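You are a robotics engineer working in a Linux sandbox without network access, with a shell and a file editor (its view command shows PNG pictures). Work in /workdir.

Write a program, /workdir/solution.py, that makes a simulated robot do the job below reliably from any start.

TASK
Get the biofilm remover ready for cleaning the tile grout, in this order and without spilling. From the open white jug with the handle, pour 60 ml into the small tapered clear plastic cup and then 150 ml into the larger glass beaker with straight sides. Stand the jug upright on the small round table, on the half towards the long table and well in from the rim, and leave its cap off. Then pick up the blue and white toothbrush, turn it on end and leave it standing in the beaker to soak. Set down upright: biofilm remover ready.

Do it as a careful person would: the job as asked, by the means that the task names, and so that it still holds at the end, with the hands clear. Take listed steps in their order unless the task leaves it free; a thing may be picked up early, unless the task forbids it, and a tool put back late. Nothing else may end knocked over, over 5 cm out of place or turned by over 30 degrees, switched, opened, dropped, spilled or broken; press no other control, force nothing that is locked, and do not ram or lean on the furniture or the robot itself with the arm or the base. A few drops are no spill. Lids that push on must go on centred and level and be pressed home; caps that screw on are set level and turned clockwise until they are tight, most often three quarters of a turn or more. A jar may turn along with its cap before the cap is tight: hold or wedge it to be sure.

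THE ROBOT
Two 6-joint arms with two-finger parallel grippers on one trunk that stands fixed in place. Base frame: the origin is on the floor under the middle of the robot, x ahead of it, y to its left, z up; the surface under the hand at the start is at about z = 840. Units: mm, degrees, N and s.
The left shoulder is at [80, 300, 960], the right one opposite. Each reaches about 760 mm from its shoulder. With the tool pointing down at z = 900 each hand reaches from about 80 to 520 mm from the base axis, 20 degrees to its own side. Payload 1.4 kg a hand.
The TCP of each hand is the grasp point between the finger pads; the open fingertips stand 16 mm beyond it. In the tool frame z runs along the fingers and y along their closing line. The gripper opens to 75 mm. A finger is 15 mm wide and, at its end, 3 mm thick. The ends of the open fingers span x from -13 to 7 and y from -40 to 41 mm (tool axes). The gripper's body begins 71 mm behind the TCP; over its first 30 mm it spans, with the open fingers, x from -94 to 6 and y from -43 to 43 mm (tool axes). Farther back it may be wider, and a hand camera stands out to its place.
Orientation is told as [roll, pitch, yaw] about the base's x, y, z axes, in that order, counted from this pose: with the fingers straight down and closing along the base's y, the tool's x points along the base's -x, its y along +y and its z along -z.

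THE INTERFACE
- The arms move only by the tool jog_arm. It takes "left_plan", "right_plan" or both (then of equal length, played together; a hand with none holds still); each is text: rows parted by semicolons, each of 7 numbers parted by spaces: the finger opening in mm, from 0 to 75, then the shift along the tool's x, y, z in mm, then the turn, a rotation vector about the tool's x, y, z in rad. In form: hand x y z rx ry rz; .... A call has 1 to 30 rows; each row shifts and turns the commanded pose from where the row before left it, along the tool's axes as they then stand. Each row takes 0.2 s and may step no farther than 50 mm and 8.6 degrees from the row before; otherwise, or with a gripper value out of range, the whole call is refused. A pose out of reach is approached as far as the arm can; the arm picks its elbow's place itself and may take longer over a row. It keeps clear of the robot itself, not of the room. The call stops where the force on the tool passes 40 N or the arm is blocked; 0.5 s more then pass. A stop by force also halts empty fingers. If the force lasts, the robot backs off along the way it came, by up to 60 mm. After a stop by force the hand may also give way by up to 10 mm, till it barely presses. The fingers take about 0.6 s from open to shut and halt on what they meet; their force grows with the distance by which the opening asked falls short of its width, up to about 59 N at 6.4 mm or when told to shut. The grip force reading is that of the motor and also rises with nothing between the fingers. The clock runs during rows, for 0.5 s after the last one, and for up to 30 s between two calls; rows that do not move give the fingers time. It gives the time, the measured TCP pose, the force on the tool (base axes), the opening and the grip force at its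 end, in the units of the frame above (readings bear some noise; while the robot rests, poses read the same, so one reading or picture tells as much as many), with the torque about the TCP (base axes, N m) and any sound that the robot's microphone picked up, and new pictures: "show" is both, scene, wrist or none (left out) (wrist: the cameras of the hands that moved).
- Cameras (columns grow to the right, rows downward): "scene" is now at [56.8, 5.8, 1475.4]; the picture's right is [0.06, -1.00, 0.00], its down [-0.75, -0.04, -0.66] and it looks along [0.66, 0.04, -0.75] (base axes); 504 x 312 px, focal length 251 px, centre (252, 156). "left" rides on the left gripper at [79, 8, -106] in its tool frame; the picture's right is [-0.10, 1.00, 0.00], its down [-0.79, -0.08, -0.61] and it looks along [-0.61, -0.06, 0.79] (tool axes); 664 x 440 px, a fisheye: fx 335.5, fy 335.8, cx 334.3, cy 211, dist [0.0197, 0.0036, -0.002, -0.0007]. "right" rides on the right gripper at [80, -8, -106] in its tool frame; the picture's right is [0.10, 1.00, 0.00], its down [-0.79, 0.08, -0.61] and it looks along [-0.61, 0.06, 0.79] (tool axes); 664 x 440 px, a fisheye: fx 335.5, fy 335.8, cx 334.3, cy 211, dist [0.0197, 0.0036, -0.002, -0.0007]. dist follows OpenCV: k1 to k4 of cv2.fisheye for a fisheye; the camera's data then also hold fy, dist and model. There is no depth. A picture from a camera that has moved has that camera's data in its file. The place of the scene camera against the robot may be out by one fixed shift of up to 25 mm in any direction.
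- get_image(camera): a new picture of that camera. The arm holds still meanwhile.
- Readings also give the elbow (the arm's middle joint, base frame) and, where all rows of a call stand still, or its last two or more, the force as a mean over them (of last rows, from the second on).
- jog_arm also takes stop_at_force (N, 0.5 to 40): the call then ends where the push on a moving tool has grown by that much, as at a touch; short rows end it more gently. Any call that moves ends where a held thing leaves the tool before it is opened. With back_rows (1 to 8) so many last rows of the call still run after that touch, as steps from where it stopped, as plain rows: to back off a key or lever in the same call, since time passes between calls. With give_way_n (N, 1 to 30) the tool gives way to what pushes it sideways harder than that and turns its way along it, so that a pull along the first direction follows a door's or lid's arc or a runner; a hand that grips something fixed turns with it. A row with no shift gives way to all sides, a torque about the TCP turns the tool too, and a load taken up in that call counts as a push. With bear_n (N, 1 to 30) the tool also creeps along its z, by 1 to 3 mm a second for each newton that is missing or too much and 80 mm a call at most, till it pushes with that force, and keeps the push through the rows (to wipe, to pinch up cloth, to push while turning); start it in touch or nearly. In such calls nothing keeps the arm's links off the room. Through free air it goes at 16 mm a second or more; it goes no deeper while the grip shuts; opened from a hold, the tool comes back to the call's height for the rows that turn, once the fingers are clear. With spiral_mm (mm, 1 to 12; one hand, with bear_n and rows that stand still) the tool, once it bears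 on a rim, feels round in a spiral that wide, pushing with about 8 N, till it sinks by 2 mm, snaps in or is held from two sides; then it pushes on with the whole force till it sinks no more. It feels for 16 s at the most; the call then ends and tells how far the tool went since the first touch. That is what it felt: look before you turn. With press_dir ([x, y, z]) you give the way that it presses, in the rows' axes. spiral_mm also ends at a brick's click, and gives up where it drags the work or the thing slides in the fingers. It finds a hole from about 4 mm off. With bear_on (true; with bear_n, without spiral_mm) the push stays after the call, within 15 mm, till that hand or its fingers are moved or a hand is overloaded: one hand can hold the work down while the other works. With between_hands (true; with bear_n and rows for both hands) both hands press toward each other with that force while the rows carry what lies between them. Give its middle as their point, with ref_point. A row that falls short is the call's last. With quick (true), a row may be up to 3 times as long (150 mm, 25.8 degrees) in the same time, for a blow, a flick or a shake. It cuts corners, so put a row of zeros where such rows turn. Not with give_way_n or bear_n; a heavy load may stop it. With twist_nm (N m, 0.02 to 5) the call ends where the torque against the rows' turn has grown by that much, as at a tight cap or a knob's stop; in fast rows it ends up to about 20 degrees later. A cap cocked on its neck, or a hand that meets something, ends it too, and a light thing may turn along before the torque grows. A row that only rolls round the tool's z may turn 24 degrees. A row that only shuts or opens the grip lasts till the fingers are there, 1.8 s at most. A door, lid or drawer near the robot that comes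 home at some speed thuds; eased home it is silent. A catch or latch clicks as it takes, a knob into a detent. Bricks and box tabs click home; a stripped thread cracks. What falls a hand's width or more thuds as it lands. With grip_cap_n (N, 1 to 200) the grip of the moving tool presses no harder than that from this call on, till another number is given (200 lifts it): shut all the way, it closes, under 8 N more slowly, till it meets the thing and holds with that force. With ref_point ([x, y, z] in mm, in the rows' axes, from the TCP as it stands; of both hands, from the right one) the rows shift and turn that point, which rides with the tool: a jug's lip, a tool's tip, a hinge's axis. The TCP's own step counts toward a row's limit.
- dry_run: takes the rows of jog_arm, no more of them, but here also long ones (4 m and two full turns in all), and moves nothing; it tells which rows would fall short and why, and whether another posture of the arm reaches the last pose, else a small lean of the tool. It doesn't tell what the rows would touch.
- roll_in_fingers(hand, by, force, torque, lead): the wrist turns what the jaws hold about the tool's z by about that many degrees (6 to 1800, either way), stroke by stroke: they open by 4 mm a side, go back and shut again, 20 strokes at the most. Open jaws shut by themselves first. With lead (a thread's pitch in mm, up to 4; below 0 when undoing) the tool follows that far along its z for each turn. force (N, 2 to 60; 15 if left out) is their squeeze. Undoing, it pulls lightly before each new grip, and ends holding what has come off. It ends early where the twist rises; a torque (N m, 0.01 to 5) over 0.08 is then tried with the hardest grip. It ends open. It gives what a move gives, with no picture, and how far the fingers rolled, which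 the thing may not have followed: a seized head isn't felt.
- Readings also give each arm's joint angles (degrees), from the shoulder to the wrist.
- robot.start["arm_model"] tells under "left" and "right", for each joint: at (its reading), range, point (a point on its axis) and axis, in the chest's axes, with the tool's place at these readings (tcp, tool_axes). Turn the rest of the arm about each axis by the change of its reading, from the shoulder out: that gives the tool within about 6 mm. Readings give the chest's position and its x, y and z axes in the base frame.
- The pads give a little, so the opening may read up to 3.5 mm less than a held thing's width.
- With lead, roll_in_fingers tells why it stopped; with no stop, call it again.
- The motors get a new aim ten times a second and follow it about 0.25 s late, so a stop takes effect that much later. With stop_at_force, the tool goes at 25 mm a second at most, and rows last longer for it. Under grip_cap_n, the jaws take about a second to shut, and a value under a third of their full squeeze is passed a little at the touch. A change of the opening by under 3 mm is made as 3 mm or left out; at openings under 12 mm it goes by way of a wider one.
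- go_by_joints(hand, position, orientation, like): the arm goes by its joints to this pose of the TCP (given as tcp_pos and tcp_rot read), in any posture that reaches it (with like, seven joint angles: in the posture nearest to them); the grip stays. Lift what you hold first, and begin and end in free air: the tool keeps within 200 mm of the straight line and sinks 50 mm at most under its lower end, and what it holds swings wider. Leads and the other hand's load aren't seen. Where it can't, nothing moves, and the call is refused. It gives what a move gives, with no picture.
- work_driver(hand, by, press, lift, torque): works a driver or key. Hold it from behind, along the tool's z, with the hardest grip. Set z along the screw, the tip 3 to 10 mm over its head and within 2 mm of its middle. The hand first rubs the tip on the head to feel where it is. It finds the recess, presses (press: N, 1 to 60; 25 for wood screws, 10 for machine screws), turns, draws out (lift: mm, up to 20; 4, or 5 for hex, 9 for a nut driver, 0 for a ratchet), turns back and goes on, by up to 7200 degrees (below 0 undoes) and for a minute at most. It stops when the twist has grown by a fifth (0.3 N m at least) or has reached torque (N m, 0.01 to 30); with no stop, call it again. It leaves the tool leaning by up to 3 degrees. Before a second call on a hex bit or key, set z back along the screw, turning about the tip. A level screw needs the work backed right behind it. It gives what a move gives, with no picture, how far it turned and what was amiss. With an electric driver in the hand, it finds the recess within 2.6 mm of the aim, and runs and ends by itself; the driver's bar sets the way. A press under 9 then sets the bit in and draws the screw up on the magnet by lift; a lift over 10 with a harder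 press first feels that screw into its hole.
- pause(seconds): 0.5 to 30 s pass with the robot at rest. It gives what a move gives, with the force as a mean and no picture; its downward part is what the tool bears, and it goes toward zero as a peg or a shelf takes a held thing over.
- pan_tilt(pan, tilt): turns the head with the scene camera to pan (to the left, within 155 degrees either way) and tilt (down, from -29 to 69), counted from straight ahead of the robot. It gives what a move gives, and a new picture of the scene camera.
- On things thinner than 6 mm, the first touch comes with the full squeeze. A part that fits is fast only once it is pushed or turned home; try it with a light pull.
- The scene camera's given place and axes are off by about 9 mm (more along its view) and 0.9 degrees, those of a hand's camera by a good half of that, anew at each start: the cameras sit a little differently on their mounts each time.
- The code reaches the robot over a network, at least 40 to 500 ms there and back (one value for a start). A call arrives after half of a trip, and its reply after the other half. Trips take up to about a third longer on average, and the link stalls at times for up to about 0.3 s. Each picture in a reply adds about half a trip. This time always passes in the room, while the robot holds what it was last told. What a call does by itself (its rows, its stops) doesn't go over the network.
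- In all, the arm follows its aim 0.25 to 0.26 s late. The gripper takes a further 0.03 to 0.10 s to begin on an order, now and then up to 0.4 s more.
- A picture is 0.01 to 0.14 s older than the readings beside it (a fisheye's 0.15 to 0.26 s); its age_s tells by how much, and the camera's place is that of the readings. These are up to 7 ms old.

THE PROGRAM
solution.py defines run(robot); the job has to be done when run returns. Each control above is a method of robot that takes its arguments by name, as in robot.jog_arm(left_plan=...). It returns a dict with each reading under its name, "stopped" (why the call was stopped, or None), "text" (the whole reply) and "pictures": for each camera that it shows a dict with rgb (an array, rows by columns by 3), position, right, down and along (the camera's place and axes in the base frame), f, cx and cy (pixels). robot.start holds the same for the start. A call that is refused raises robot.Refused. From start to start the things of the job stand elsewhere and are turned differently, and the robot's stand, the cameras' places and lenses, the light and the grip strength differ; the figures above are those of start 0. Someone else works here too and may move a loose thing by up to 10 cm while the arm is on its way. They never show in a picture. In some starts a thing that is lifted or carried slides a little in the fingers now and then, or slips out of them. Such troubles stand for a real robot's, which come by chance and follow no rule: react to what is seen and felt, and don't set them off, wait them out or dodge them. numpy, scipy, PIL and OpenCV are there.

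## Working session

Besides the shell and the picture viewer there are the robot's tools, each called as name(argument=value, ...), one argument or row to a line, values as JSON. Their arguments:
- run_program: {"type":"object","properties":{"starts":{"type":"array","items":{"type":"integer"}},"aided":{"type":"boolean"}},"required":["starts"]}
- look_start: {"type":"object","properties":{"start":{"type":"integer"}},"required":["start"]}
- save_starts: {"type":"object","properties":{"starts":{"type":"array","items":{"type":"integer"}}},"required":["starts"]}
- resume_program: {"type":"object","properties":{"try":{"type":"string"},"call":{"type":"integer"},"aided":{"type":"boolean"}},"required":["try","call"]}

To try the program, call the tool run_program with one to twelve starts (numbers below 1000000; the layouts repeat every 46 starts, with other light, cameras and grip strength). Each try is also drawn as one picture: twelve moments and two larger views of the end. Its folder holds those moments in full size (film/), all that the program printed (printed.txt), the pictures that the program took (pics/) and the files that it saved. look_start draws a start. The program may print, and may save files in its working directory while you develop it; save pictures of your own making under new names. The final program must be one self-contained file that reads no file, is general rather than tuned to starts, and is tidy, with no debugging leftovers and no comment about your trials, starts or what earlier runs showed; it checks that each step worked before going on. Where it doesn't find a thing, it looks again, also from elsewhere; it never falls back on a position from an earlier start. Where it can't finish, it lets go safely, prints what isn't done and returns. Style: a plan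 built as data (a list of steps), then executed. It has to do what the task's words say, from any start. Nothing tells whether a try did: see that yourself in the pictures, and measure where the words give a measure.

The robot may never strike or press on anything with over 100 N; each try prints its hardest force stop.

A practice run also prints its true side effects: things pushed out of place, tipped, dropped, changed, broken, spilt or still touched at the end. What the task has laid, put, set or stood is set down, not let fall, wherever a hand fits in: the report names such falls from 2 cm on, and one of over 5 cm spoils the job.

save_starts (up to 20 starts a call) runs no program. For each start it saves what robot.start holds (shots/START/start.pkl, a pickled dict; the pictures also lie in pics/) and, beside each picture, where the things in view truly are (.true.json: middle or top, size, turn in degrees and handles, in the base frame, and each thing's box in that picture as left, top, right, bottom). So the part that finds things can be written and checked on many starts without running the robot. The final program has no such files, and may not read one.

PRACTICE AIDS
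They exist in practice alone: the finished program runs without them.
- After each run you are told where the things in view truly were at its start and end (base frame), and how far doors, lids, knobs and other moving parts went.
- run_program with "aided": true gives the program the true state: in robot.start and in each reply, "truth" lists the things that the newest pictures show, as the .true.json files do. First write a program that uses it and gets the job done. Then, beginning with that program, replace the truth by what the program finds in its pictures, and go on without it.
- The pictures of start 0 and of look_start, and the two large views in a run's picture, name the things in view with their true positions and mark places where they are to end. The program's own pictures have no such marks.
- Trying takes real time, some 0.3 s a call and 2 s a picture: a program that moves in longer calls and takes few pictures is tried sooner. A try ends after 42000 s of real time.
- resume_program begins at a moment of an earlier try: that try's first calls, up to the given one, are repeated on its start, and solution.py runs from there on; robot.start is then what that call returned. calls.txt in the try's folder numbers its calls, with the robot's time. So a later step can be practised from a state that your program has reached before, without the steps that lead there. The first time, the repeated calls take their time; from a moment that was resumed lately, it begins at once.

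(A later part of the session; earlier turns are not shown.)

```bash
cd /workdir && ls src dev bak && wc -l src/* && cat src/a_kin.py src/b_geo.py
```

```text
bak:
src_ctx5
src_ctx8a
src_ctx9a

dev:
after.py
aid1.py
aid2.py
build.sh
cam.py
crop.py
dbg_travel.py
dry.py
e1.py
e10.py
e11.py
e12.py
e13.py
e2.py
e3.py
e4.py
e5.py
e6.py
e7.py
e8.py
e9.py
env.py
g.png
g1.png
g2.png
g2.py
gd.py
grid.py
held.py
hh.sh
hooks.py
jj.py
jugm.py
kin.py
lay.py
lg.sh
lib.py
log1.py
lv.py
lw.py
lz.py
m1.png
mk.sh
mock.py
mock2.py
mockall.sh
mont.py
moves.py
pics.py
plan1.py
plan2.py
plan3.py
plan4.py
plan5.py
plan6.py
plan7.py
plan8.py
plan9.py
pourx.py
rec.py
replay.py
show.sh
summ.py
t.py
t_back.py
t_brush.py
t_cal.py
t_cal2.py
t_cal3.py
t_close.py
t_cup.py
t_dose.py
t_eval.py
t_find.py
t_find2.py
t_g1.py
t_g2.py
t_jug.py
t_jug2.py
t_rect.py
t_reg.py
t_scene.py
t_time.py
t_wall.py
x1.py
z.png

src:
a_kin.py
b_geo.py
c_vis.py
d_things.py
d_x_gauge.py
e_plan.py
f_arm.py
g_job.py
  149 src/a_kin.py
  108 src/b_geo.py
  219 src/c_vis.py
  388 src/d_things.py
  103 src/d_x_gauge.py
  374 src/e_plan.py
  145 src/f_arm.py
  602 src/g_job.py
 2088 total
"""Doses the biofilm remover into the cup and the beaker, stands the jug back and puts the toothbrush in to soak.

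Lengths are in mm, angles in degrees, poses are (position, rotation matrix) in the robot's base frame.
"""
import contextlib
import math
import time

import cv2
import numpy as np
from scipy.ndimage import gaussian_filter1d, maximum_filter1d
from scipy.optimize import least_squares
from scipy.spatial import cKDTree
from scipy.spatial.transform import Rotation


class Trouble(Exception):
    """A step could not be done."""


# ---------------------------------------------------------------- kinematics

TABLE = 840.0
UP = np.array([0.0, 0.0, 1.0])
FINGERS_DOWN = np.diag([-1.0, 1.0, -1.0])
ARM_BASE = {'left': np.array([60.0, 300.0, 960.0]), 'right': np.array([60.0, -300.0, 960.0])}
SHOULDER, UPPER_ARM, FOREARM, ELBOW_OFFSET, WRIST = 20.0, 264.0, 252.2, 13.77, 74.0
WRIST_TO_TCP = np.array([44.0, 0.0, 166.3])
JOINT_LOW = np.array([-148.0, -88.0, 15.0, -88.0, -88.0, -118.0])
JOINT_HIGH = np.array([148.0, 118.0, 175.0, 88.0, 88.0, 118.0])
STIFFNESS = np.array([80.0, 80.0, 80.0, 10.0, 10.0, 10.0])
CAMERA_ON_TOOL = {'left': np.array([79.0, 8.0, -106.0]), 'right': np.array([80.0, -8.0, -106.0])}


def rx(angle):
    c, s = math.cos(math.radians(angle)), math.sin(math.radians(angle))
    return np.array([[1, 0, 0], [0, c, -s], [0, s, c]])


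def ry(angle):
    c, s = math.cos(math.radians(angle)), math.sin(math.radians(angle))
    return np.array([[c, 0, s], [0, 1, 0], [-s, 0, c]])


def rz(angle):
    c, s = math.cos(math.radians(angle)), math.sin(math.radians(angle))
    return np.array([[c, -s, 0], [s, c, 0], [0, 0, 1]])


def turn(vector):
    return Rotation.from_rotvec(np.radians(vector)).as_matrix()


def turn_of(matrix):
    return np.degrees(Rotation.from_matrix(matrix).as_rotvec())


def wrap(angle):
    return (angle + 180.0) % 360.0 - 180.0


def bearing(vector):
    return math.degrees(math.atan2(vector[1], vector[0]))


def towards(azimuth):
    return rz(azimuth)[:, 0]


def on_table(xy, height=0.0):
    return np.array([xy[0], xy[1], TABLE + height])


def aim(azimuth, dip):
    """Tool rotation with the fingers along an azimuth, dipped below level, closing horizontally."""
    return rz(azimuth) @ ry(dip - 90) @ FINGERS_DOWN


def from_angles(roll, pitch, yaw):
    return rz(yaw) @ ry(pitch) @ rx(roll) @ FINGERS_DOWN


def angles_of(rot):
    """Roll, pitch and yaw of a tool rotation; sound also where the fingers are level."""
    m = rot @ FINGERS_DOWN
    yaw, pitch = bearing(m[:, 0]), math.degrees(math.atan2(-m[2, 0], math.hypot(m[0, 0], m[1, 0])))
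    return [bearing((ry(-pitch) @ rz(-yaw) @ m)[1:, 1]), pitch, yaw]


def compose(a, b):
    return a[0] + a[1] @ b[0], a[1] @ b[1]


def invert(a):
    return -a[1].T @ a[0], a[1].T


def place(pose, points):
    return pose[0] + np.asarray(points, float) @ pose[1].T


def blend(a, b, share):
    return a[0] + share * (b[0] - a[0]), a[1] @ turn(share * turn_of(a[1].T @ b[1]))


def chain(hand, q):
    """Tool pose, and a point on each joint's axis with its direction."""
    yaw = rz(q[0])
    shoulder = ARM_BASE[hand] + SHOULDER * yaw[:, 0]
    elbow = shoulder + UPPER_ARM * (yaw @ ry(q[1]))[:, 2]
    wrist = elbow + FOREARM * (yaw @ ry(q[1] + q[2] - ELBOW_OFFSET))[:, 2]
    link = yaw @ ry(q[1] + q[2] + q[3])
    centre = wrist + WRIST * link[:, 2]
    rot = link @ rx(q[4]) @ rz(q[5])
    points = np.array([ARM_BASE[hand], shoulder, elbow, wrist, centre, centre])
    axes = np.array([UP, yaw[:, 1], yaw[:, 1], yaw[:, 1], link[:, 0], rot[:, 2]])
    return (centre + rot @ WRIST_TO_TCP, rot), points, axes


def joints(hand, pose):
    """Joint angles for a tool pose, and the reach that is left to spare."""
    centre = pose[0] - pose[1] @ WRIST_TO_TCP - ARM_BASE[hand]
    yaw = bearing(centre)
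    m = rz(-yaw) @ pose[1]
    slope = math.degrees(math.atan2(m[0, 2], m[2, 2]))
    slope += 360 * (slope < -60)
    out = math.hypot(centre[0], centre[1]) - SHOULDER - WRIST * math.sin(math.radians(slope))
    high = centre[2] - WRIST * math.cos(math.radians(slope))
    span = math.hypot(out, high)
    bend = math.acos(min(1.0, max(-1.0, (span ** 2 - UPPER_ARM ** 2 - FOREARM ** 2) / (2 * UPPER_ARM * FOREARM))))
    lean = math.degrees(math.atan2(out, high)
                        - math.atan2(FOREARM * math.sin(bend), UPPER_ARM + FOREARM * math.cos(bend)))
    elbow = math.degrees(bend) + ELBOW_OFFSET
    swing = math.degrees(math.asin(min(1.0, max(-1.0, -m[1, 2]))))
    roll = math.degrees(math.atan2(m[1, 0], m[1, 1]))
    return np.array([yaw, lean, elbow, slope - lean - elbow, swing, roll]), UPPER_ARM + FOREARM - span


def ease(hand, pose):
    """How far a pose lies within the arm's limits: in mm of reach, a degree of a joint counting as 2 mm."""
    q, spare = joints(hand, pose)
    return min(spare, 2 * np.min(JOINT_HIGH - q), 2 * np.min(np.delete(q - JOINT_LOW, 2)))


def give(hand, q, centre_of_mass):
    """Degrees by which each joint yields to one newton hanging at a point of the tool."""
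    pose, points, axes = chain(hand, q)
    torque = np.sum(axes * np.cross(place(pose, centre_of_mass) - points, -UP), axis=1) / 1000
    return np.degrees(torque / STIFFNESS)


# ---------------------------------------------------------------- shapes

def block(x, y, z, step=16.0):
    axes = [np.linspace(a, b, int(abs(b - a) / step) + 2) for a, b in (x, y, z)]
    return np.stack(np.meshgrid(*axes), -1).reshape(-1, 3)


def ring(radius, z, x=0.0, count=16):
    angle = (np.arange(count) + 0.5) * 2 * np.pi / count
    return np.c_[x + radius * np.cos(angle), radius * np.sin(angle), np.full(count, float(z))]


def rounded(inset, z, count=16):
    """The jug's section, a rectangle with round corners, so far inside its full size."""
    corner = 15.0 - inset / 2
    points = ring(corner, z, count=count)
    return points + np.sign(points) * [63.5 - inset - corner, 31.7 - inset - corner, 0]


# The small table's frame lies in the middle of its oval top, with x towards the long table.
OVAL = np.array([345.0, 250.0])
LONG_TABLE_EDGE = 260.0


def inside(table, points):
    """About how far points lie within the small table's rim."""
    local = place(invert(table), points)[..., :2]
    size = np.linalg.norm(local / OVAL, axis=-1) + 1e-9
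    return (1 - size) * size / (np.linalg.norm(local / OVAL ** 2, axis=-1) + 1e-12)


# The jug's frame stands in the middle of its foot, with x towards the spout.
NECK = np.array([39.4, 0.0, 196.0])
NECK_RADIUS = 17.9
JUG_BODY = np.vstack([rounded(0, z) for z in np.linspace(0, 135, 10)])
JUG_CLOUD = np.vstack([JUG_BODY] + [block((-32, 32), (y, y), (0, 135)) for y in (-32, 32)]
                      + [ring(r, z, NECK[0]) for r, z in ((23, 160), (NECK_RADIUS, 175), (NECK_RADIUS, 196))]
                      + [block((-60, 12), (-8, 8), (150, 190))])
JUG_MASS_CENTRE = np.array([0.0, 0.0, 55.0])
JUG_FOOT = JUG_CLOUD[JUG_CLOUD[:, 2] == 0]
BRUSH_TIP = np.array([95.0, 0.0, 4.0])
BRUSH_CLOUD = np.c_[np.linspace(-95, 95, 12), np.zeros(12), np.full(12, 5.0)]
HAND_BODY = np.vstack([block((-94, 7), (-44, 44), (-101, -71), 24), block((-78, -10), (-34, 34), (-240, -101), 24),
                       block((7, 60), (-12, 12), (-118, -98), 24), block((60, 100), (-22, 22), (-126, -90), 24)])
WIDE_OPEN, NECK_OPENING, BRUSH_OPENING = 75.0, 52.0, 38.0


def hand_cloud(opening):
    """Points on the fingers, the gripper's body and its camera, in the tool's frame."""
    fingers = [[x, side * (opening / 2 + 3 + 19 * t), 16 - 87 * t] for t in np.linspace(0, 1, 7)
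               for x in np.linspace(-13 - 81 * t, 7, 6) for side in (-1, 1)]
    return np.vstack([fingers, HAND_BODY])


HAND_CLOUD = hand_cloud(62.0)


def arm_cloud(hand, pose):
    """Points on the hand and around the forearm."""
    _, points, _ = chain(hand, joints(hand, pose)[0])
    line = np.vstack([np.linspace(points[2], points[3], 10), np.linspace(points[3], points[4], 3)])
    return np.vstack([place(pose, HAND_CLOUD)] + [line + 38 * way for way in np.r_[np.eye(3), -np.eye(3)]])


def headroom(points, posts, side, floor=0.0):
    """Least height of the points over the table and over the posts (x, y, radius, height) that they come near."""
    below = np.full(len(points), floor)
    for x, y, radius, height in posts:
        near = (points[:, 0] - x) ** 2 + (points[:, 1] - y) ** 2 < (radius + side) ** 2
        below[near] = np.maximum(below[near], height)
    return np.min(points[:, 2] - TABLE - below)


def room(points, posts):
    """Least distance of the points from the posts, sideways or above."""
    posts = np.reshape(posts, (-1, 4))
    beside = np.hypot(points[:, :1] - posts[:, 0], points[:, 1:2] - posts[:, 1]) - posts[:, 2]
    return np.min(np.maximum(beside, points[:, 2:] - TABLE - posts[:, 3]), initial=300.0)


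def within(points, posts):
    """Whether each point lies in one of the posts."""
    posts, high = np.reshape(posts, (-1, 4)), points[..., 2:] - TABLE
    near = np.linalg.norm(points[..., None, :2] - posts[:, :2], axis=-1) < posts[:, 2]
    return np.any(near & (high > 0) & (high < posts[:, 3]), axis=-1)


def shifted(pose, by):
    return pose[0] + by, pose[1]


def backed(pose, distance):
    return shifted(pose, -distance * pose[1][:, 2])


def heading_of(pose):
    return bearing(pose[1][:, 0])


def flat_on_table(pose):
    return on_table(pose[0]), rz(heading_of(pose))


def radial(point):
    """Azimuth of a point as seen from the right shoulder."""
    return bearing(point[:2] - ARM_BASE['right'][:2])
```

```bash
cd /workdir && cat src/c_vis.py src/d_things.py
```

```text
# ---------------------------------------------------------------- pictures

PLANK, PLANK_SKEW = 72.6, 18.6


def blur(image, sigma):
    return cv2.GaussianBlur(image, (0, 0), sigma)


def unit(vectors):
    return vectors / (np.linalg.norm(vectors, axis=-1, keepdims=True) + 1e-9)


def lookup(image, uv):
    """Image values at pixel positions of any shape; zero outside the picture."""
    flat = uv.reshape(-1, 2).astype(np.float32)
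    rows = np.zeros(((len(flat) // 1024 + 1) * 1024, 2), np.float32)
    rows[:len(flat)] = flat
    values = cv2.remap(image, rows.reshape(-1, 1024, 2), None, cv2.INTER_LINEAR)
    return values.reshape(len(rows), -1)[:len(flat)].reshape(uv.shape[:-1] + image.shape[2:])


class View:
    """A picture with its camera. `pose` starts as the robot reports it and can be corrected from what is seen."""

    def __init__(self, picture, pivot=None):
        self.rgb = np.asarray(picture['rgb'], np.float32)
        axes = np.array([picture['right'], picture['down'], picture['along']], float).T
        self.pose = self.reported = (np.array(picture['position'], float), Rotation.from_matrix(axes).as_matrix())
        self.pivot = self.pose[0] if pivot is None else pivot
        self.focal = np.array([picture['f'], picture.get('fy', picture['f'])])
        self.centre = np.array([picture['cx'], picture['cy']]) - 0.5
        self.lens = picture.get('dist') if picture.get('model') == 'fisheye' else None
        self.age = picture.get('age_s', 0.0)
        self.open = np.ones(self.rgb.shape[:2], np.float32)
        self.fields = {}

    def bend(self, angle):
        k, square = self.lens, angle * angle
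        return angle * (1 + square * (k[0] + square * (k[1] + square * (k[2] + square * k[3]))))

    def pixels(self, local):
        """Pixel positions of points given in the camera's frame."""
        if self.lens is None:
            scale = 1 / np.maximum(local[..., 2:], 1.0)
        else:
            off = np.hypot(local[..., :1], local[..., 1:2]) + 1e-6
            scale = self.bend(np.minimum(np.arctan2(off, local[..., 2:]), 1.5)) / off
        return self.centre + self.focal * scale * local[..., :2]

    def project(self, points):
        return self.pixels((points - self.pose[0]) @ self.pose[1])

    def rays(self, uv):
        """Directions, in the camera's frame, of pixel positions."""
        flat = (uv - self.centre) / self.focal
        off = np.linalg.norm(flat, axis=-1, keepdims=True) + 1e-9
        angle = np.arctan(off) if self.lens is None else off
        for _ in range(0 if self.lens is None else 3):
            angle = angle * off / self.bend(angle)
        return np.concatenate([flat / off * np.sin(angle), np.cos(angle)], -1)

    def ground(self, uv, height=0.0):
        """Where the rays through pixels meet a level plane; very far away for those that do not."""
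        rays = self.rays(uv) @ self.pose[1].T
        return self.pose[0] + rays * (self.pose[0][2] - TABLE - height) / np.maximum(-rays[..., 2:], 1e-3)

    def field(self, name):
        if name not in self.fields:
            self.fields[name] = getattr(self, 'make_' + name)().astype(np.float32)
        return self.fields[name]

    def make_red(self):
        r, g, _ = cv2.split(blur(self.rgb, 0.7))
        return np.clip(((r - g) / (r + g + 12) - 0.12) / 0.16, 0, 1)

    def make_blue(self):
        r, g, b = cv2.split(blur(self.rgb, 0.6))
        return np.clip((b - np.maximum(r, g)) / (b + r + 12) / 0.14, 0, 1)

    def make_yellow(self):
        r, g, b = cv2.split(blur(self.rgb, 0.6))
        return np.clip(((g - b) / (g + b + 12) - 0.22) / 0.15, 0, 1) * (r > g)

    def make_green(self):
        r, g, b = cv2.split(blur(self.rgb, 0.6))
        return np.clip(((g - np.maximum(r, b)) / (g + r + 12) - 0.04) / 0.08, 0, 1)

    def make_pale(self):
        r, g, b = cv2.split(blur(self.rgb, 0.6))
        high, low = np.maximum(np.maximum(r, g), b), np.minimum(np.minimum(r, g), b)
        return np.clip((0.24 - (high - low) / (high + low + 12)) / 0.12, 0, 1) * np.clip(high / 25 - 1, 0, 1)

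    def make_light(self):
        return np.log(self.rgb + 14)

    def make_edges(self):
        """Edge strength against the surroundings, with its direction as a doubled angle."""
        smooth = blur(self.field('light'), 0.7)
        gx, gy = (cv2.Scharr(smooth, -1, *order) / 32 for order in ((1, 0), (0, 1)))
        xx, yy, xy = ((a * b).mean(2) for a, b in ((gx, gx), (gy, gy), (gx, gy)))
        level = np.maximum(blur(xx + yy, 2.0) * 1.5, xx + yy) + 0.014 ** 2
        return np.dstack([xx - yy, 2 * xy]) / level[..., None] * self.open[..., None]

    def edges(self, sigma):
        if sigma not in self.fields:
            self.fields[sigma] = blur(self.field('edges'), sigma) * math.hypot(1.2, sigma) / 1.2
        return self.fields[sigma]

    def cover(self, hand, opening):
        """Blinds the parts of a hand's picture that show its own gripper."""
        side = 1 if hand == 'left' else -1
        axes = np.array([[-0.10 * side, 1.0, 0.0], [-0.79, -0.08 * side, -0.61], [-0.61, -0.06 * side, 0.79]]).T
        inner = opening / 2 - 2
        parts = [block((-94, 10), (-66, 66), (-72, -66), 12)]
        parts += [np.array([[x, way * (inner + y), z] for x, y, z in
                            ((9, 0, 18), (-15, 0, 18), (9, 7, 18), (9, 0, -70), (9, 30, -70), (-94, 0, -70),
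                             (-94, 30, -70))]) for way in (-1, 1)]
        for part in parts:
            self.blind(self.pixels((part - CAMERA_ON_TOOL[hand]) @ axes))

    def blind(self, uv):
        hull = cv2.convexHull(uv.astype(np.int32))
        cv2.fillConvexPoly(self.open, hull, 0.0)
        cv2.polylines(self.open, [hull], True, 0.0, 5)
        self.fields = {}


def refine(score, start, spread, rounds=8, count=160):
    """Climbs to the nearest peak of a score that takes many parameter sets at once."""
    random = np.random.default_rng(0)
    middle, shape = np.array(start, float), np.diag(np.square(np.array(spread, float)))
    for _ in range(rounds):
        tries = middle + random.standard_normal((count, len(middle))) @ np.linalg.cholesky(shape).T
        best = tries[np.argsort(-score(tries))[:count // 8]]
        shape = 0.25 * shape + 0.75 * (best - middle).T @ (best - middle) / len(best)
        middle = best.mean(0)
    return middle, float(score(middle[None])[0])


def plank_marks(view):
    """Pixels on the dark gaps between red planks, and pixels a little further along each gap."""
    smooth = blur(view.field('light')[..., 0], 1.1)
    xx, yy, xy = (cv2.Sobel(smooth, -1, *order) / 4 for order in ((2, 0), (0, 2), (1, 1)))
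    depth = (xx + yy) / 2 + np.hypot((xx - yy) / 2, xy)
    v, u = np.nonzero((depth > 0.018) & (view.open > 0))
    angle = 0.5 * np.arctan2(2 * xy[v, u], xx[v, u] - yy[v, u])
    uv, across = np.c_[u, v].astype(float), np.c_[np.cos(angle), np.sin(angle)]
    before, here, after = (lookup(depth, uv + k * across) for k in (-1, 0, 1))
    sides = [lookup(view.field('red'), uv + k * across) for k in (-5, 5)]
    keep = (here > before) & (here >= after) & (np.minimum(*sides) > 0.8)
    uv += across * np.clip(0.5 * (before - after) / (before - 2 * here + after - 1e-9), -1, 1)[:, None]
    return uv[keep], (uv + 2 * across[:, ::-1] * [1, -1])[keep]


def plank_heading(view, table):
    """Azimuth of the small table's planks, from a camera whose pose is about right."""
    points = view.ground(plank_marks(view)[0])
    points = points[inside(table, points) > 10][:, :2]
    azimuths = bearing(table[1][:, 0]) + PLANK_SKEW + np.arange(-25, 25, 0.2)
    across = points @ np.array([np.sin(np.radians(azimuths)), -np.cos(np.radians(azimuths))])
    strength = [np.abs(np.exp(2j * np.pi * across / (PLANK * k)).sum(0)) for k in np.arange(0.94, 1.07, 0.01)]
    return float(azimuths[np.max(strength, axis=0).argmax()])


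def plank_poses(view, table, doubt):
    """Poses of a camera under which the planks lie flat, evenly spaced and along their heading, and how well they do.

    `doubt` is how far, in degrees, the camera's pose may be out.
    """
    marks = [view.rays(uv) @ view.pose[1].T for uv in plank_marks(view)]
    eye, high = view.pose[0], view.pose[0][2] - TABLE
    along, across = (table[1] @ rz(PLANK_SKEW)).T[:2]
    spots = [ray * high / np.maximum(-ray[:, 2:], 1e-3) for ray in marks]
    keep = ((marks[0][:, 2] < -0.17) & (inside(table, eye + spots[0]) > -40)
            & (np.abs(unit(spots[1] - spots[0]) @ along) > 0.92))
    rays = marks[0][keep]
    if len(rays) < 60:
        return []
    rays = rays[np.linspace(0, len(rays) - 1, min(len(rays), 240)).astype(int)]
    limits = np.array([doubt, doubt, doubt, 3.0 + doubt])

    def phases(sets):
        turned = np.einsum('nij,mj->nmi', turn(sets[:, :3]), rays)
        return (turned @ across) * (high + sets[:, 3:4]) / np.maximum(-turned[..., 2], 0.05) * 2 * np.pi / PLANK

    def score(sets):
        return np.abs(np.exp(1j * phases(sets)).mean(1)) - 0.01 * np.square(sets / limits).sum(1)

    def polish(guess):
        reach = high / -(rays @ turn(guess[:3]).T)[:, 2]
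        pixel = np.maximum(reach / view.focal[0] * np.hypot(1, reach / high * np.abs(rays @ across)), 0.5)

        def misses(p):
            return np.angle(np.exp(1j * (phases(p[None])[0] - p[4]))) * PLANK / (2 * np.pi) / pixel

        def softened(p, scale):
            miss = misses(p) / scale
            return np.r_[scale * np.sign(miss) * np.sqrt(np.log1p(miss ** 2)), 1.5 * p[:4] / limits]

        fit = np.r_[guess, np.angle(np.exp(1j * phases(guess[None])).mean())]
        for scale in (2.0, 1.0):
            fit = least_squares(softened, fit, args=(scale,), max_nfev=25).x
        good = np.abs(misses(fit)) < 1.5
        lines = np.round((phases(fit[None])[0] - fit[4])[good] / (2 * np.pi))
        return fit[:4], good.mean() * (np.sum(np.unique(lines, return_counts=True)[1] >= 8) >= 3)

    sets = np.random.default_rng(0).standard_normal((2500, 4)) * limits
    scores, found = score(sets), []
    for _ in range(4):
        best = sets[np.argmax(scores)]
        scores[np.linalg.norm((sets - best) / limits, axis=1) < 0.7] = -9
        fit, flat = polish(refine(score, best, limits / 3, 6, 80)[0])
        if flat > 0.5 and np.linalg.norm(fit / limits) < 4.5 and all(np.linalg.norm(fit - old) > 1.5 for old, _ in found):
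            found.append((fit, flat))
    return [((np.r_[(view.pivot + turn(fit[:3]) @ (eye - view.pivot))[:2], eye[2] + fit[3]], turn(fit[:3]) @ view.pose[1]),
             flat) for fit, flat in sorted(found, key=lambda one: -one[1])]


# ---------------------------------------------------------------- the things and how they look

def tube(path, radius, step=7.0):
    """Samples (point, direction, radius) along a line of points."""
    path, samples = np.array(path, float), []
    for a, b in zip(path, path[1:]):
        count = max(1, round(np.linalg.norm(b - a) / step))
        samples += [np.r_[a + (b - a) * (k + 0.5) / count, unit(b - a), radius] for k in range(count)]
    return np.array(samples)


def loop(points, step=7.0):
    """Samples (point, direction) round a closed line."""
    return tube(np.vstack([points, points[:1]]), 0.0, step)[:, :6]


def flanks(samples, eye):
    """The two edges that a tube shows to an eye, as samples and their outward normals."""
    normals = unit(np.cross(samples[:, 3:6], samples[:, :3] - eye))
    normals = np.vstack([normals, -normals])
    samples = np.vstack([samples, samples])
    return np.hstack([samples[:, :3] + normals * samples[:, 6:], samples[:, 3:6]]), normals


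def cone_sides(eye, x, low, high, step=7.0):
    """The two side edges of an upright round thing between two (radius, z)."""
    off = eye[:2] - [x, 0]
    slope = (high[0] - low[0]) / (high[1] - low[1])
    spread = math.degrees(math.acos(np.clip((low[0] + slope * (eye[2] - low[1])) / np.linalg.norm(off), -1, 1)))
    ways = [towards(bearing(off) + side * spread) for side in (-1, 1)]
    return np.vstack([tube([r * way + [x, 0, z] for r, z in (low, high)], 0.0, step) for way in ways])[:, :6]


def facing(samples, eye):
    """Those samples of an anticlockwise level loop that are on the near side."""
    return samples[np.sum(np.cross(samples[:, 3:6], UP) * (eye - samples[:, :3]), axis=1) > 0]


def silhouette(parts, eye, step=9.0):
    """Samples (point, direction) along the outer edge that convex parts, together, show to an eye."""
    ahead = parts[0].mean(0) - eye
    aside = unit(np.cross(UP, ahead))
    axes = np.array([aside, np.cross(unit(ahead), aside), unit(ahead)]).T

    def flat(points):
        local = (points - eye) @ axes
        return (local[:, :2] / np.maximum(local[:, 2:], 5.0) * np.linalg.norm(ahead)).astype(np.float32)

    hulls = [part[cv2.convexHull(flat(part), returnPoints=False)[:, 0]] for part in parts]
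    hulls, samples = [np.vstack([hull, hull[:1]]) for hull in hulls], []
    for hull in hulls:
        run = np.r_[0, np.cumsum(np.linalg.norm(np.diff(flat(hull), axis=0), axis=1))]
        before, after = (np.array([np.interp(np.arange(1, run[-1] - 1, step) + off, run, axis) for axis in hull.T]).T
                         for off in (-0.5, 0.5))
        points, free = (before + after) / 2, np.ones(len(before), bool)
        for corners in (flat(other) for other in hulls if other is not hull):
            sides, offs = unit(np.diff(corners, axis=0)), flat(points)[:, None] - corners[:-1]
            free &= np.any(sides[:, 0] * offs[..., 1] - sides[:, 1] * offs[..., 0] < -0.3, axis=1)
        samples.append(np.c_[points, unit(after - before)][free])
    return np.vstack(samples)


class Thing:
    """A shape: its edges and colour marks as an eye sees them, and the posts (x, radius, height) that bound it."""
    round, coloured, posts, sure, weight, step = True, False, (), 0.3, 1.0, 7.0

    def outline(self, eye):
        return np.zeros((0, 6))

    def marks(self, eye):
        return []


class Vessel(Thing):
    """A clear round vessel; its rim and foot both show all round. Liquid in it greys the wall by `faint` or more."""
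    sure, step = 0.2, 4.0

    def __init__(self, foot, rim, height, wall, floor, faint):
        self.foot, self.radius, self.height, self.wall, self.floor, self.faint = foot, rim, height, wall, floor, faint
        self.rim, self.base = loop(ring(rim, height, count=32)), loop(ring(foot, 1.0, count=20))
        self.posts = [(0, rim + 1.5, height)]

    def outline(self, eye):
        sides = cone_sides(eye, 0, (self.foot, 2), (self.radius - 0.8, self.height - 2), 4.5)
        return np.vstack([self.rim, self.base, sides])

    def marks(self, eye):
        return [('red', np.vstack([ring(self.foot / 2, 0, count=4), [[0, 0, self.height / 3]]]), -0.15)]

    def inner(self, z):
        return self.foot + (self.radius - 0.8 - self.foot) * z / self.height - self.wall

    def volume(self, z):
        low, high = self.inner(self.floor), self.inner(z)
        return np.pi * (z - self.floor) * (low * low + low * high + high * high) / 3000


class Pail(Thing):
    posts, sure, step = [(0, 116, 182)], 0.42, 12.0
    lid, base = loop(ring(106, 179, count=48), 14), loop(ring(89, 1, count=40), 14)
    bands = np.vstack([loop(ring(radius, z, count=48), 14) for radius, z in ((108, 156), (103, 132))])

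    def outline(self, eye):
        top = self.lid if eye[2] > 200 else facing(self.lid, eye)
        return np.vstack([top, facing(self.bands, eye), facing(self.base, eye),
                          cone_sides(eye, 0, (90, 4), (99, 128), 10)])

    def marks(self, eye):
        return [('pale', np.vstack([ring(90, 175), ring(80, 110), ring(75, 15)]), 0.3)]

    def room(self, points):
        """Least distance from the tapering pail of points in its frame."""
        radius = np.interp(points[:, 2], [0, 125, 150], [90, 100, 108])
        return np.min(np.maximum(np.hypot(points[:, 0], points[:, 1]) - radius, points[:, 2] - 182))


class Cap(Thing):
    posts, sure, weight = [(0, 22, 22)], 0.35, 0.5

    def marks(self, eye):
        return [('yellow', np.vstack([ring(17, 21), ring(8, 21)]), 0.7), ('yellow', ring(32, 16), -0.7)]


class Jug(Thing):
    round, posts, sure, step = False, [(-34, 37, 190), (0, 34, 190), (34, 37, 196)], 0.55, 12.0
    mouth = loop(ring(NECK_RADIUS - 1.5, NECK[2], NECK[0], 20))
    label = loop(np.array([(-54, 31.2, 31), (54, 31.2, 31), (54, 31.2, 73), (-54, 31.2, 73)]), 12)
    solid = np.vstack([rounded(6, z)[::2] for z in (12, 70, 135)] + [ring(9, 182, NECK[0], 6)])

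    def __init__(self):
        profile = ((6.3, 0), (1.8, 1.8), (0, 6.3), (0, 132.5), (0.8, 137.3), (3.1, 141.6), (6.7, 144.7), (11, 146.4))
        body = np.vstack([rounded(inset, z, 32) for inset, z in profile] + [ring(21.6, 166.7, NECK[0], 24)])
        neck = np.vstack([ring(NECK_RADIUS, z, NECK[0], 32) for z in (164, NECK[2])])
        joint = np.vstack([ring(radius, side * y) for radius, y in ((7.1, 8.6), (4.6, 10.6)) for side in (-1, 1)])
        handle = [(-54.3, 0, 140), (-53.3, 0, 175), (-44.7, 0, 183.4), (-5, 0, 183.4), (10, 0, 165)]
        self.parts = [body, neck] + [np.vstack([joint[:, [0, 2, 1]] + end for end in ends])
                                     for ends in zip(handle, handle[1:])]

    def outline(self, eye):
        parts = [silhouette(self.parts, eye)]
        if eye[2] - NECK[2] > 0.12 * np.linalg.norm(eye):
            parts.append(self.mouth)
        if eye[1] - 32 > 0.25 * np.linalg.norm(eye):
            parts.append(self.label)
        return np.vstack(parts)

    def marks(self, eye):
        side = 32 * np.sign(eye[1])
        label = [('green', block((-45, 45), (side, side), (38, 64), 30), 0.1 * np.sign(side))]
        return [('red', self.solid, -0.5), ('pale', self.solid, 0.25)] + label * int(abs(eye[1]) > 32 + 0.3 * abs(eye[0]))


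class Brush(Thing):
    """The toothbrush's frame lies on the table under its middle, with x towards the head."""
    round, coloured, posts, sure, weight = False, True, [(x, 11, 17) for x in range(-85, 86, 17)], 0.7, 0.5
    shaft = np.vstack([tube([(-88, 0, 4.5), (-10, 0, 4.5)], 6.3), tube([(10, 0, 3.5), (60, 0, 3.5)], 3.8)])

    def outline(self, eye):
        return flanks(self.shaft, eye)[0]

    def marks(self, eye):
        def line(a, b):
            return block((a, b), (0, 0), (7, 7), 4)[::4]

        white = np.vstack([line(-92, -76), line(3, 19)])
        return [('blue', line(-71, -2), 0.6), ('blue', white, -0.3), ('red', line(25, 90), -0.3),
                ('blue', block((-60, -10), (-17, 17), (2, 2), 40), -0.4)]


class Glimpse(Thing):
    """As much of a thing as a picture would show, were the thing at a pose; `share` is how much that is."""

    def __init__(self, view, thing, pose):
        eye = place(invert(pose), view.pose[0])
        outline = thing.outline(eye)
        shown = lookup(view.open, view.project(place(pose, outline[:, :3]))) > 0.9
        self.shown, self.share = outline[shown], shown.mean()
        self.colours = thing.marks(eye) if thing.coloured else []

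    def outline(self, eye):
        return self.shown

    def marks(self, eye):
        return self.colours


THINGS = {'pail': Pail(), 'jug': Jug(), 'brush': Brush(), 'cap': Cap(),
          'beaker': Vessel(34.5, 35.5, 95.0, 1.5, 2.0, 0.07), 'cup': Vessel(22.0, 29.5, 68.0, 0.8, 1.5, 0.025)}


def posts_of(name, pose):
    return [(*place(pose, [x, 0, 0])[:2], radius, height) for x, radius, height in THINGS[name].posts]


# ---------------------------------------------------------------- finding things

def likeness(view, thing, positions, rotations, sigma, alike=False):
    """How well a picture shows a thing in each of many poses; `alike` if the poses differ only a little."""
    eyes = np.einsum('nji,nj->ni', rotations, view.pose[0] - positions)
    sides = np.zeros(len(eyes)) if alike else np.round(np.arctan2(eyes[:, 1], eyes[:, 0]) * 5)
    origins, axes = (positions - view.pose[0]) @ view.pose[1], rotations.transpose(0, 2, 1) @ view.pose[1]
    origins, axes, scores = origins.astype(np.float32), axes.astype(np.float32), np.zeros(len(eyes))
    for side in np.unique(sides):
        chosen = np.nonzero(sides == side)[0]
        eye = np.median(eyes[chosen], axis=0)
        outline, marks = thing.outline(eye).astype(np.float32), thing.marks(eye)
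        for part in np.array_split(chosen, len(chosen) // 3000 + 1):
            if len(outline):
                points = origins[part, None] + outline[:, :3] @ axes[part]
                uv = view.pixels(points)
                way = unit(view.pixels(points + outline[:, 3:] @ axes[part]) - uv)
                edges = lookup(view.edges(sigma), uv)
                scores[part] += np.mean(edges[..., 0] * (way[..., 1] ** 2 - way[..., 0] ** 2)
                                        - edges[..., 1] * 2 * way[..., 0] * way[..., 1], axis=1)
            for colour, points, weight in marks:
                uv = view.pixels(origins[part, None] + points.astype(np.float32) @ axes[part])
                scores[part] += weight * np.mean(lookup(view.field(colour), uv) * lookup(view.open, uv), axis=1)
    return scores


def standing(sets):
    """Poses on the table from rows of x, y and heading."""
    return np.c_[sets[:, :2], np.full(len(sets), TABLE)], turn(sets[:, 2:3] * UP)


def sharpness(view, position, step):
    """The blur of the edges, in pixels, that suits a search in steps of so many mm."""
    pixels = 0.45 * step * view.focal[0] / np.linalg.norm(position - view.pose[0])
    return min((1.0, 1.5, 2.2, 3.2, 4.5), key=lambda sigma: abs(sigma - pixels))


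def search(views, thing, spots, headings, step):
    """The pose on the table, from among spots and headings, that the pictures show best, and its score."""
    middle = on_table(spots.mean(0))

    def score(sets, step, alike=False):
        total = 0.0
        for view in views:
            if thing.round:
                off = view.pose[0][:2] - sets[:, :2]
                sets = np.c_[sets[:, :2], np.degrees(np.arctan2(off[:, 1], off[:, 0]))]
            total = total + likeness(view, thing, *standing(sets), sharpness(view, middle, step), alike)
        return total / len(views)

    sets = np.vstack([np.c_[spots[:, :2], np.full(len(spots), heading)] for heading in headings])
    scores, found = score(sets, step), []
    for _ in range(5):
        best = sets[np.argmax(scores)]
        scores[(np.hypot(*(sets - best)[:, :2].T) < 2.5 * step) & (np.abs(wrap(sets[:, 2] - best[2])) < 35)] = -9
        best = refine(lambda s: score(s, step, True), best, (step / 2, step / 2, 6), 3, 80)[0]
        found.append(refine(lambda s: score(s, 0, True), best, (step / 4, step / 4, 3), 5, 80))
    best, value = max(found, key=lambda one: one[1])
    return (on_table(best), rz(best[2])), value


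def locate(view, thing, pose, point, doubt, lean):
    """The pose near a given one that one picture shows best, and its score.

    A point of the thing may be off by `doubt` along the thing's axes, and the thing turned about it by `lean`.
    """
    spread, glimpse = np.r_[np.broadcast_to(doubt, 3), np.broadcast_to(lean, 3)], Glimpse(view, thing, pose)
    if len(glimpse.shown) < 12:
        return pose, 0.0

    def poses(sets):
        turns = turn(sets[:, 3:])
        return place(pose, point + sets[:, :3] - turns @ point), pose[1] @ turns

    def score(sets, step):
        sigma = sharpness(view, place(pose, point), step)
        return likeness(view, glimpse, *poses(sets), sigma, True) - 0.006 * np.square(sets / spread).sum(1)

    step, found = spread[:3].max() / 2, []
    sets = np.random.default_rng(0).standard_normal((2500, 6)) * spread * [1.3, 1.3, 1.3, 0.7, 0.7, 0.7]
    scores = score(sets, step)
    for _ in range(5):
        best = sets[np.argmax(scores)]
        scores[np.linalg.norm((sets - best)[:, :3], axis=1) < 1.5 * step] = -9
        best = refine(lambda s: score(s, step), best, spread / 2.5, 4, 120)[0]
        found.append(refine(lambda s: score(s, 0), best, spread / 6, 7, 120))
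    best = max(found, key=lambda one: one[1])[0]
    glimpse = Glimpse(view, thing, [part[0] for part in poses(best[None])])
    best, value = refine(lambda s: score(s, 0), best, spread / 10, 6, 120)
    return tuple(part[0] for part in poses(best[None])), value


def nudge(view, thing, pose, doubt):
    """The pose on the table, a few mm from a given one, that a picture shows best, and its score."""
    def score(sets, step):
        far = np.square((sets[:, :2] - pose[0][:2]) / doubt).sum(1)
        return likeness(view, thing, *standing(sets), sharpness(view, pose[0], step), True) - 0.006 * far

    best = np.r_[pose[0][:2], heading_of(pose)]
    for step, spread in ((doubt, doubt), (0, doubt / 3)):
        best, value = refine(lambda s: score(s, step), best, (spread, spread, 0.01 if thing.round else spread / 2), 4, 96)
    return (on_table(best), rz(best[2])), value


def fuse(sightings, doubt):
    """The shift that agrees best with sightings (shift, line of sight, doubt across it, doubt along it)."""
    weight, total = np.eye(3) / doubt ** 2, np.zeros(3)
    for shift, sight, across, along in sightings:
        deep = np.outer(unit(sight), unit(sight))
        one = (np.eye(3) - deep) / across ** 2 + deep / along ** 2
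        weight, total = weight + one, total + one @ shift
    return np.linalg.solve(weight, total)


def in_sight(view, name, places):
    """The share of a thing that lies in a picture and is not hidden by the jug or the pail."""
    points = place(places[name], [(x, 0, k * high) for x, _, high in THINGS[name].posts for k in (0.05, 0.5, 0.95)])
    solid = [post for other in {'jug', 'pail'} & set(places) - {name} for post in posts_of(other, places[other])]
    rays = view.pose[0] + (points - view.pose[0])[:, None] * np.linspace(0, 0.92, 40)[:, None]
    return np.mean((lookup(view.open, view.project(points)) > 0.5) & ~within(rays, solid).any(1))


def match(view, places, sets, spread):
    """The camera's pose with which its picture fits the known things best, and the score of the fit.

    The search starts from rows of a turn about the camera's pivot and a shift, each of about `spread`.
    """
    names, spread = [name for name in places if in_sight(view, name, places) > 0.3], np.array(spread) + 1e-3

    def score(sets, step):
        total, back = -0.02 * np.square(sets / spread).sum(1), turn(-sets[:, :3])
        for name in names:
            position, rot = places[name]
            positions = view.pivot + np.einsum('nij,nj->ni', back, position - view.pivot - sets[:, 3:])
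            total += THINGS[name].weight * likeness(view, THINGS[name], positions, back @ rot,
                                                    sharpness(view, position, step), True)
        return total

    best = sets[np.argmax(score(sets, 8))]
    for step, share in ((8, 0.4), (4, 0.2)):
        best, value = refine(lambda s: score(s, step), best, share * spread, 4, 96)
    return (view.pivot + turn(best[:3]) @ (view.pose[0] - view.pivot) + best[3:], turn(best[:3]) @ view.pose[1]), value


def match_level(view, places):
    """Like match, for a camera that is only out along the table."""
    shifts = block((-40, 40), (-40, 40), (0, 0), 5)[::2]
    return match(view, places, np.c_[0 * shifts, shifts], (0, 0, 0, 15, 15, 0))


def register(view, table, places):
    """Sets a camera's pose right by the planks and the known things; returns how well each of the two then fits."""
    start, levelled = view.pose, plank_poses(view, table, 3.5)
    swings = block((-9, 9), (-9, 9), (0, 0), 0.9)[::2] @ np.array([start[1][:, 0], UP, UP])
    pose, value = match(view, places, np.c_[swings, 0 * swings], (3.5, 3.5, 3.5, 10, 10, 7))
    fits = [(start, 0.0, 0.0)]
    if value > 0.7:
        view.pose = pose
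        fits.append((pose, 0.0, value))
        levelled += plank_poses(view, table, 1.5)
    for view.pose, flat in levelled:
        pose, value = match_level(view, places)
        fits.append((pose if value > 0.6 else view.pose, flat, value))
    view.pose, flat, value = max(fits, key=lambda fit: 0.7 * fit[1] ** 2 + max(fit[2], 0.6))
    return flat, value


def find_table(view):
    """The small table's pose from the scene camera: a red oval that runs into the long table at one end."""
    red = blur(view.field('red'), 1.5)
    rim = ring(1.0, 0.0, count=48) * np.r_[OVAL, 0]
    free = rim[rim[:, 0] < 0.4 * OVAL[0]]
    outward = unit(free / np.r_[OVAL, 1] ** 2)
    beyond = block((LONG_TABLE_EDGE + 100, LONG_TABLE_EDGE + 400), (0, 500), (0, 0), 150)

    def score(sets, band):
        positions, rotations = standing(sets)

        def redness(points):
            return lookup(red, view.project(positions[:, None] + points @ rotations.transpose(0, 2, 1))).mean(1)

        return (redness(free - band * outward) - redness(free + band * outward - 22 * UP)
                + 0.3 * redness(0.6 * rim) + 0.3 * redness(beyond))

    sets = block((350, 1100), (-700, 500), (0, 0), 35)[::2]
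    sets = np.vstack([sets + [0, 0, heading] for heading in range(0, 360, 20)])
    best = refine(lambda s: score(s, 25), sets[np.argmax(score(sets, 35))], (25, 25, 12))[0]
    table = (on_table(best), rz(best[2]))
    table = (table[0], rz(plank_heading(view, table) - PLANK_SKEW))
    view.pose = next((pose for pose, _ in plank_poses(view, table, 1.2)), view.pose)
    best, value = refine(lambda s: score(np.c_[s, np.full(len(s), bearing(table[1][:, 0]))], 9), best[:2], (15, 15))
    return (on_table(best), table[1]), value
```

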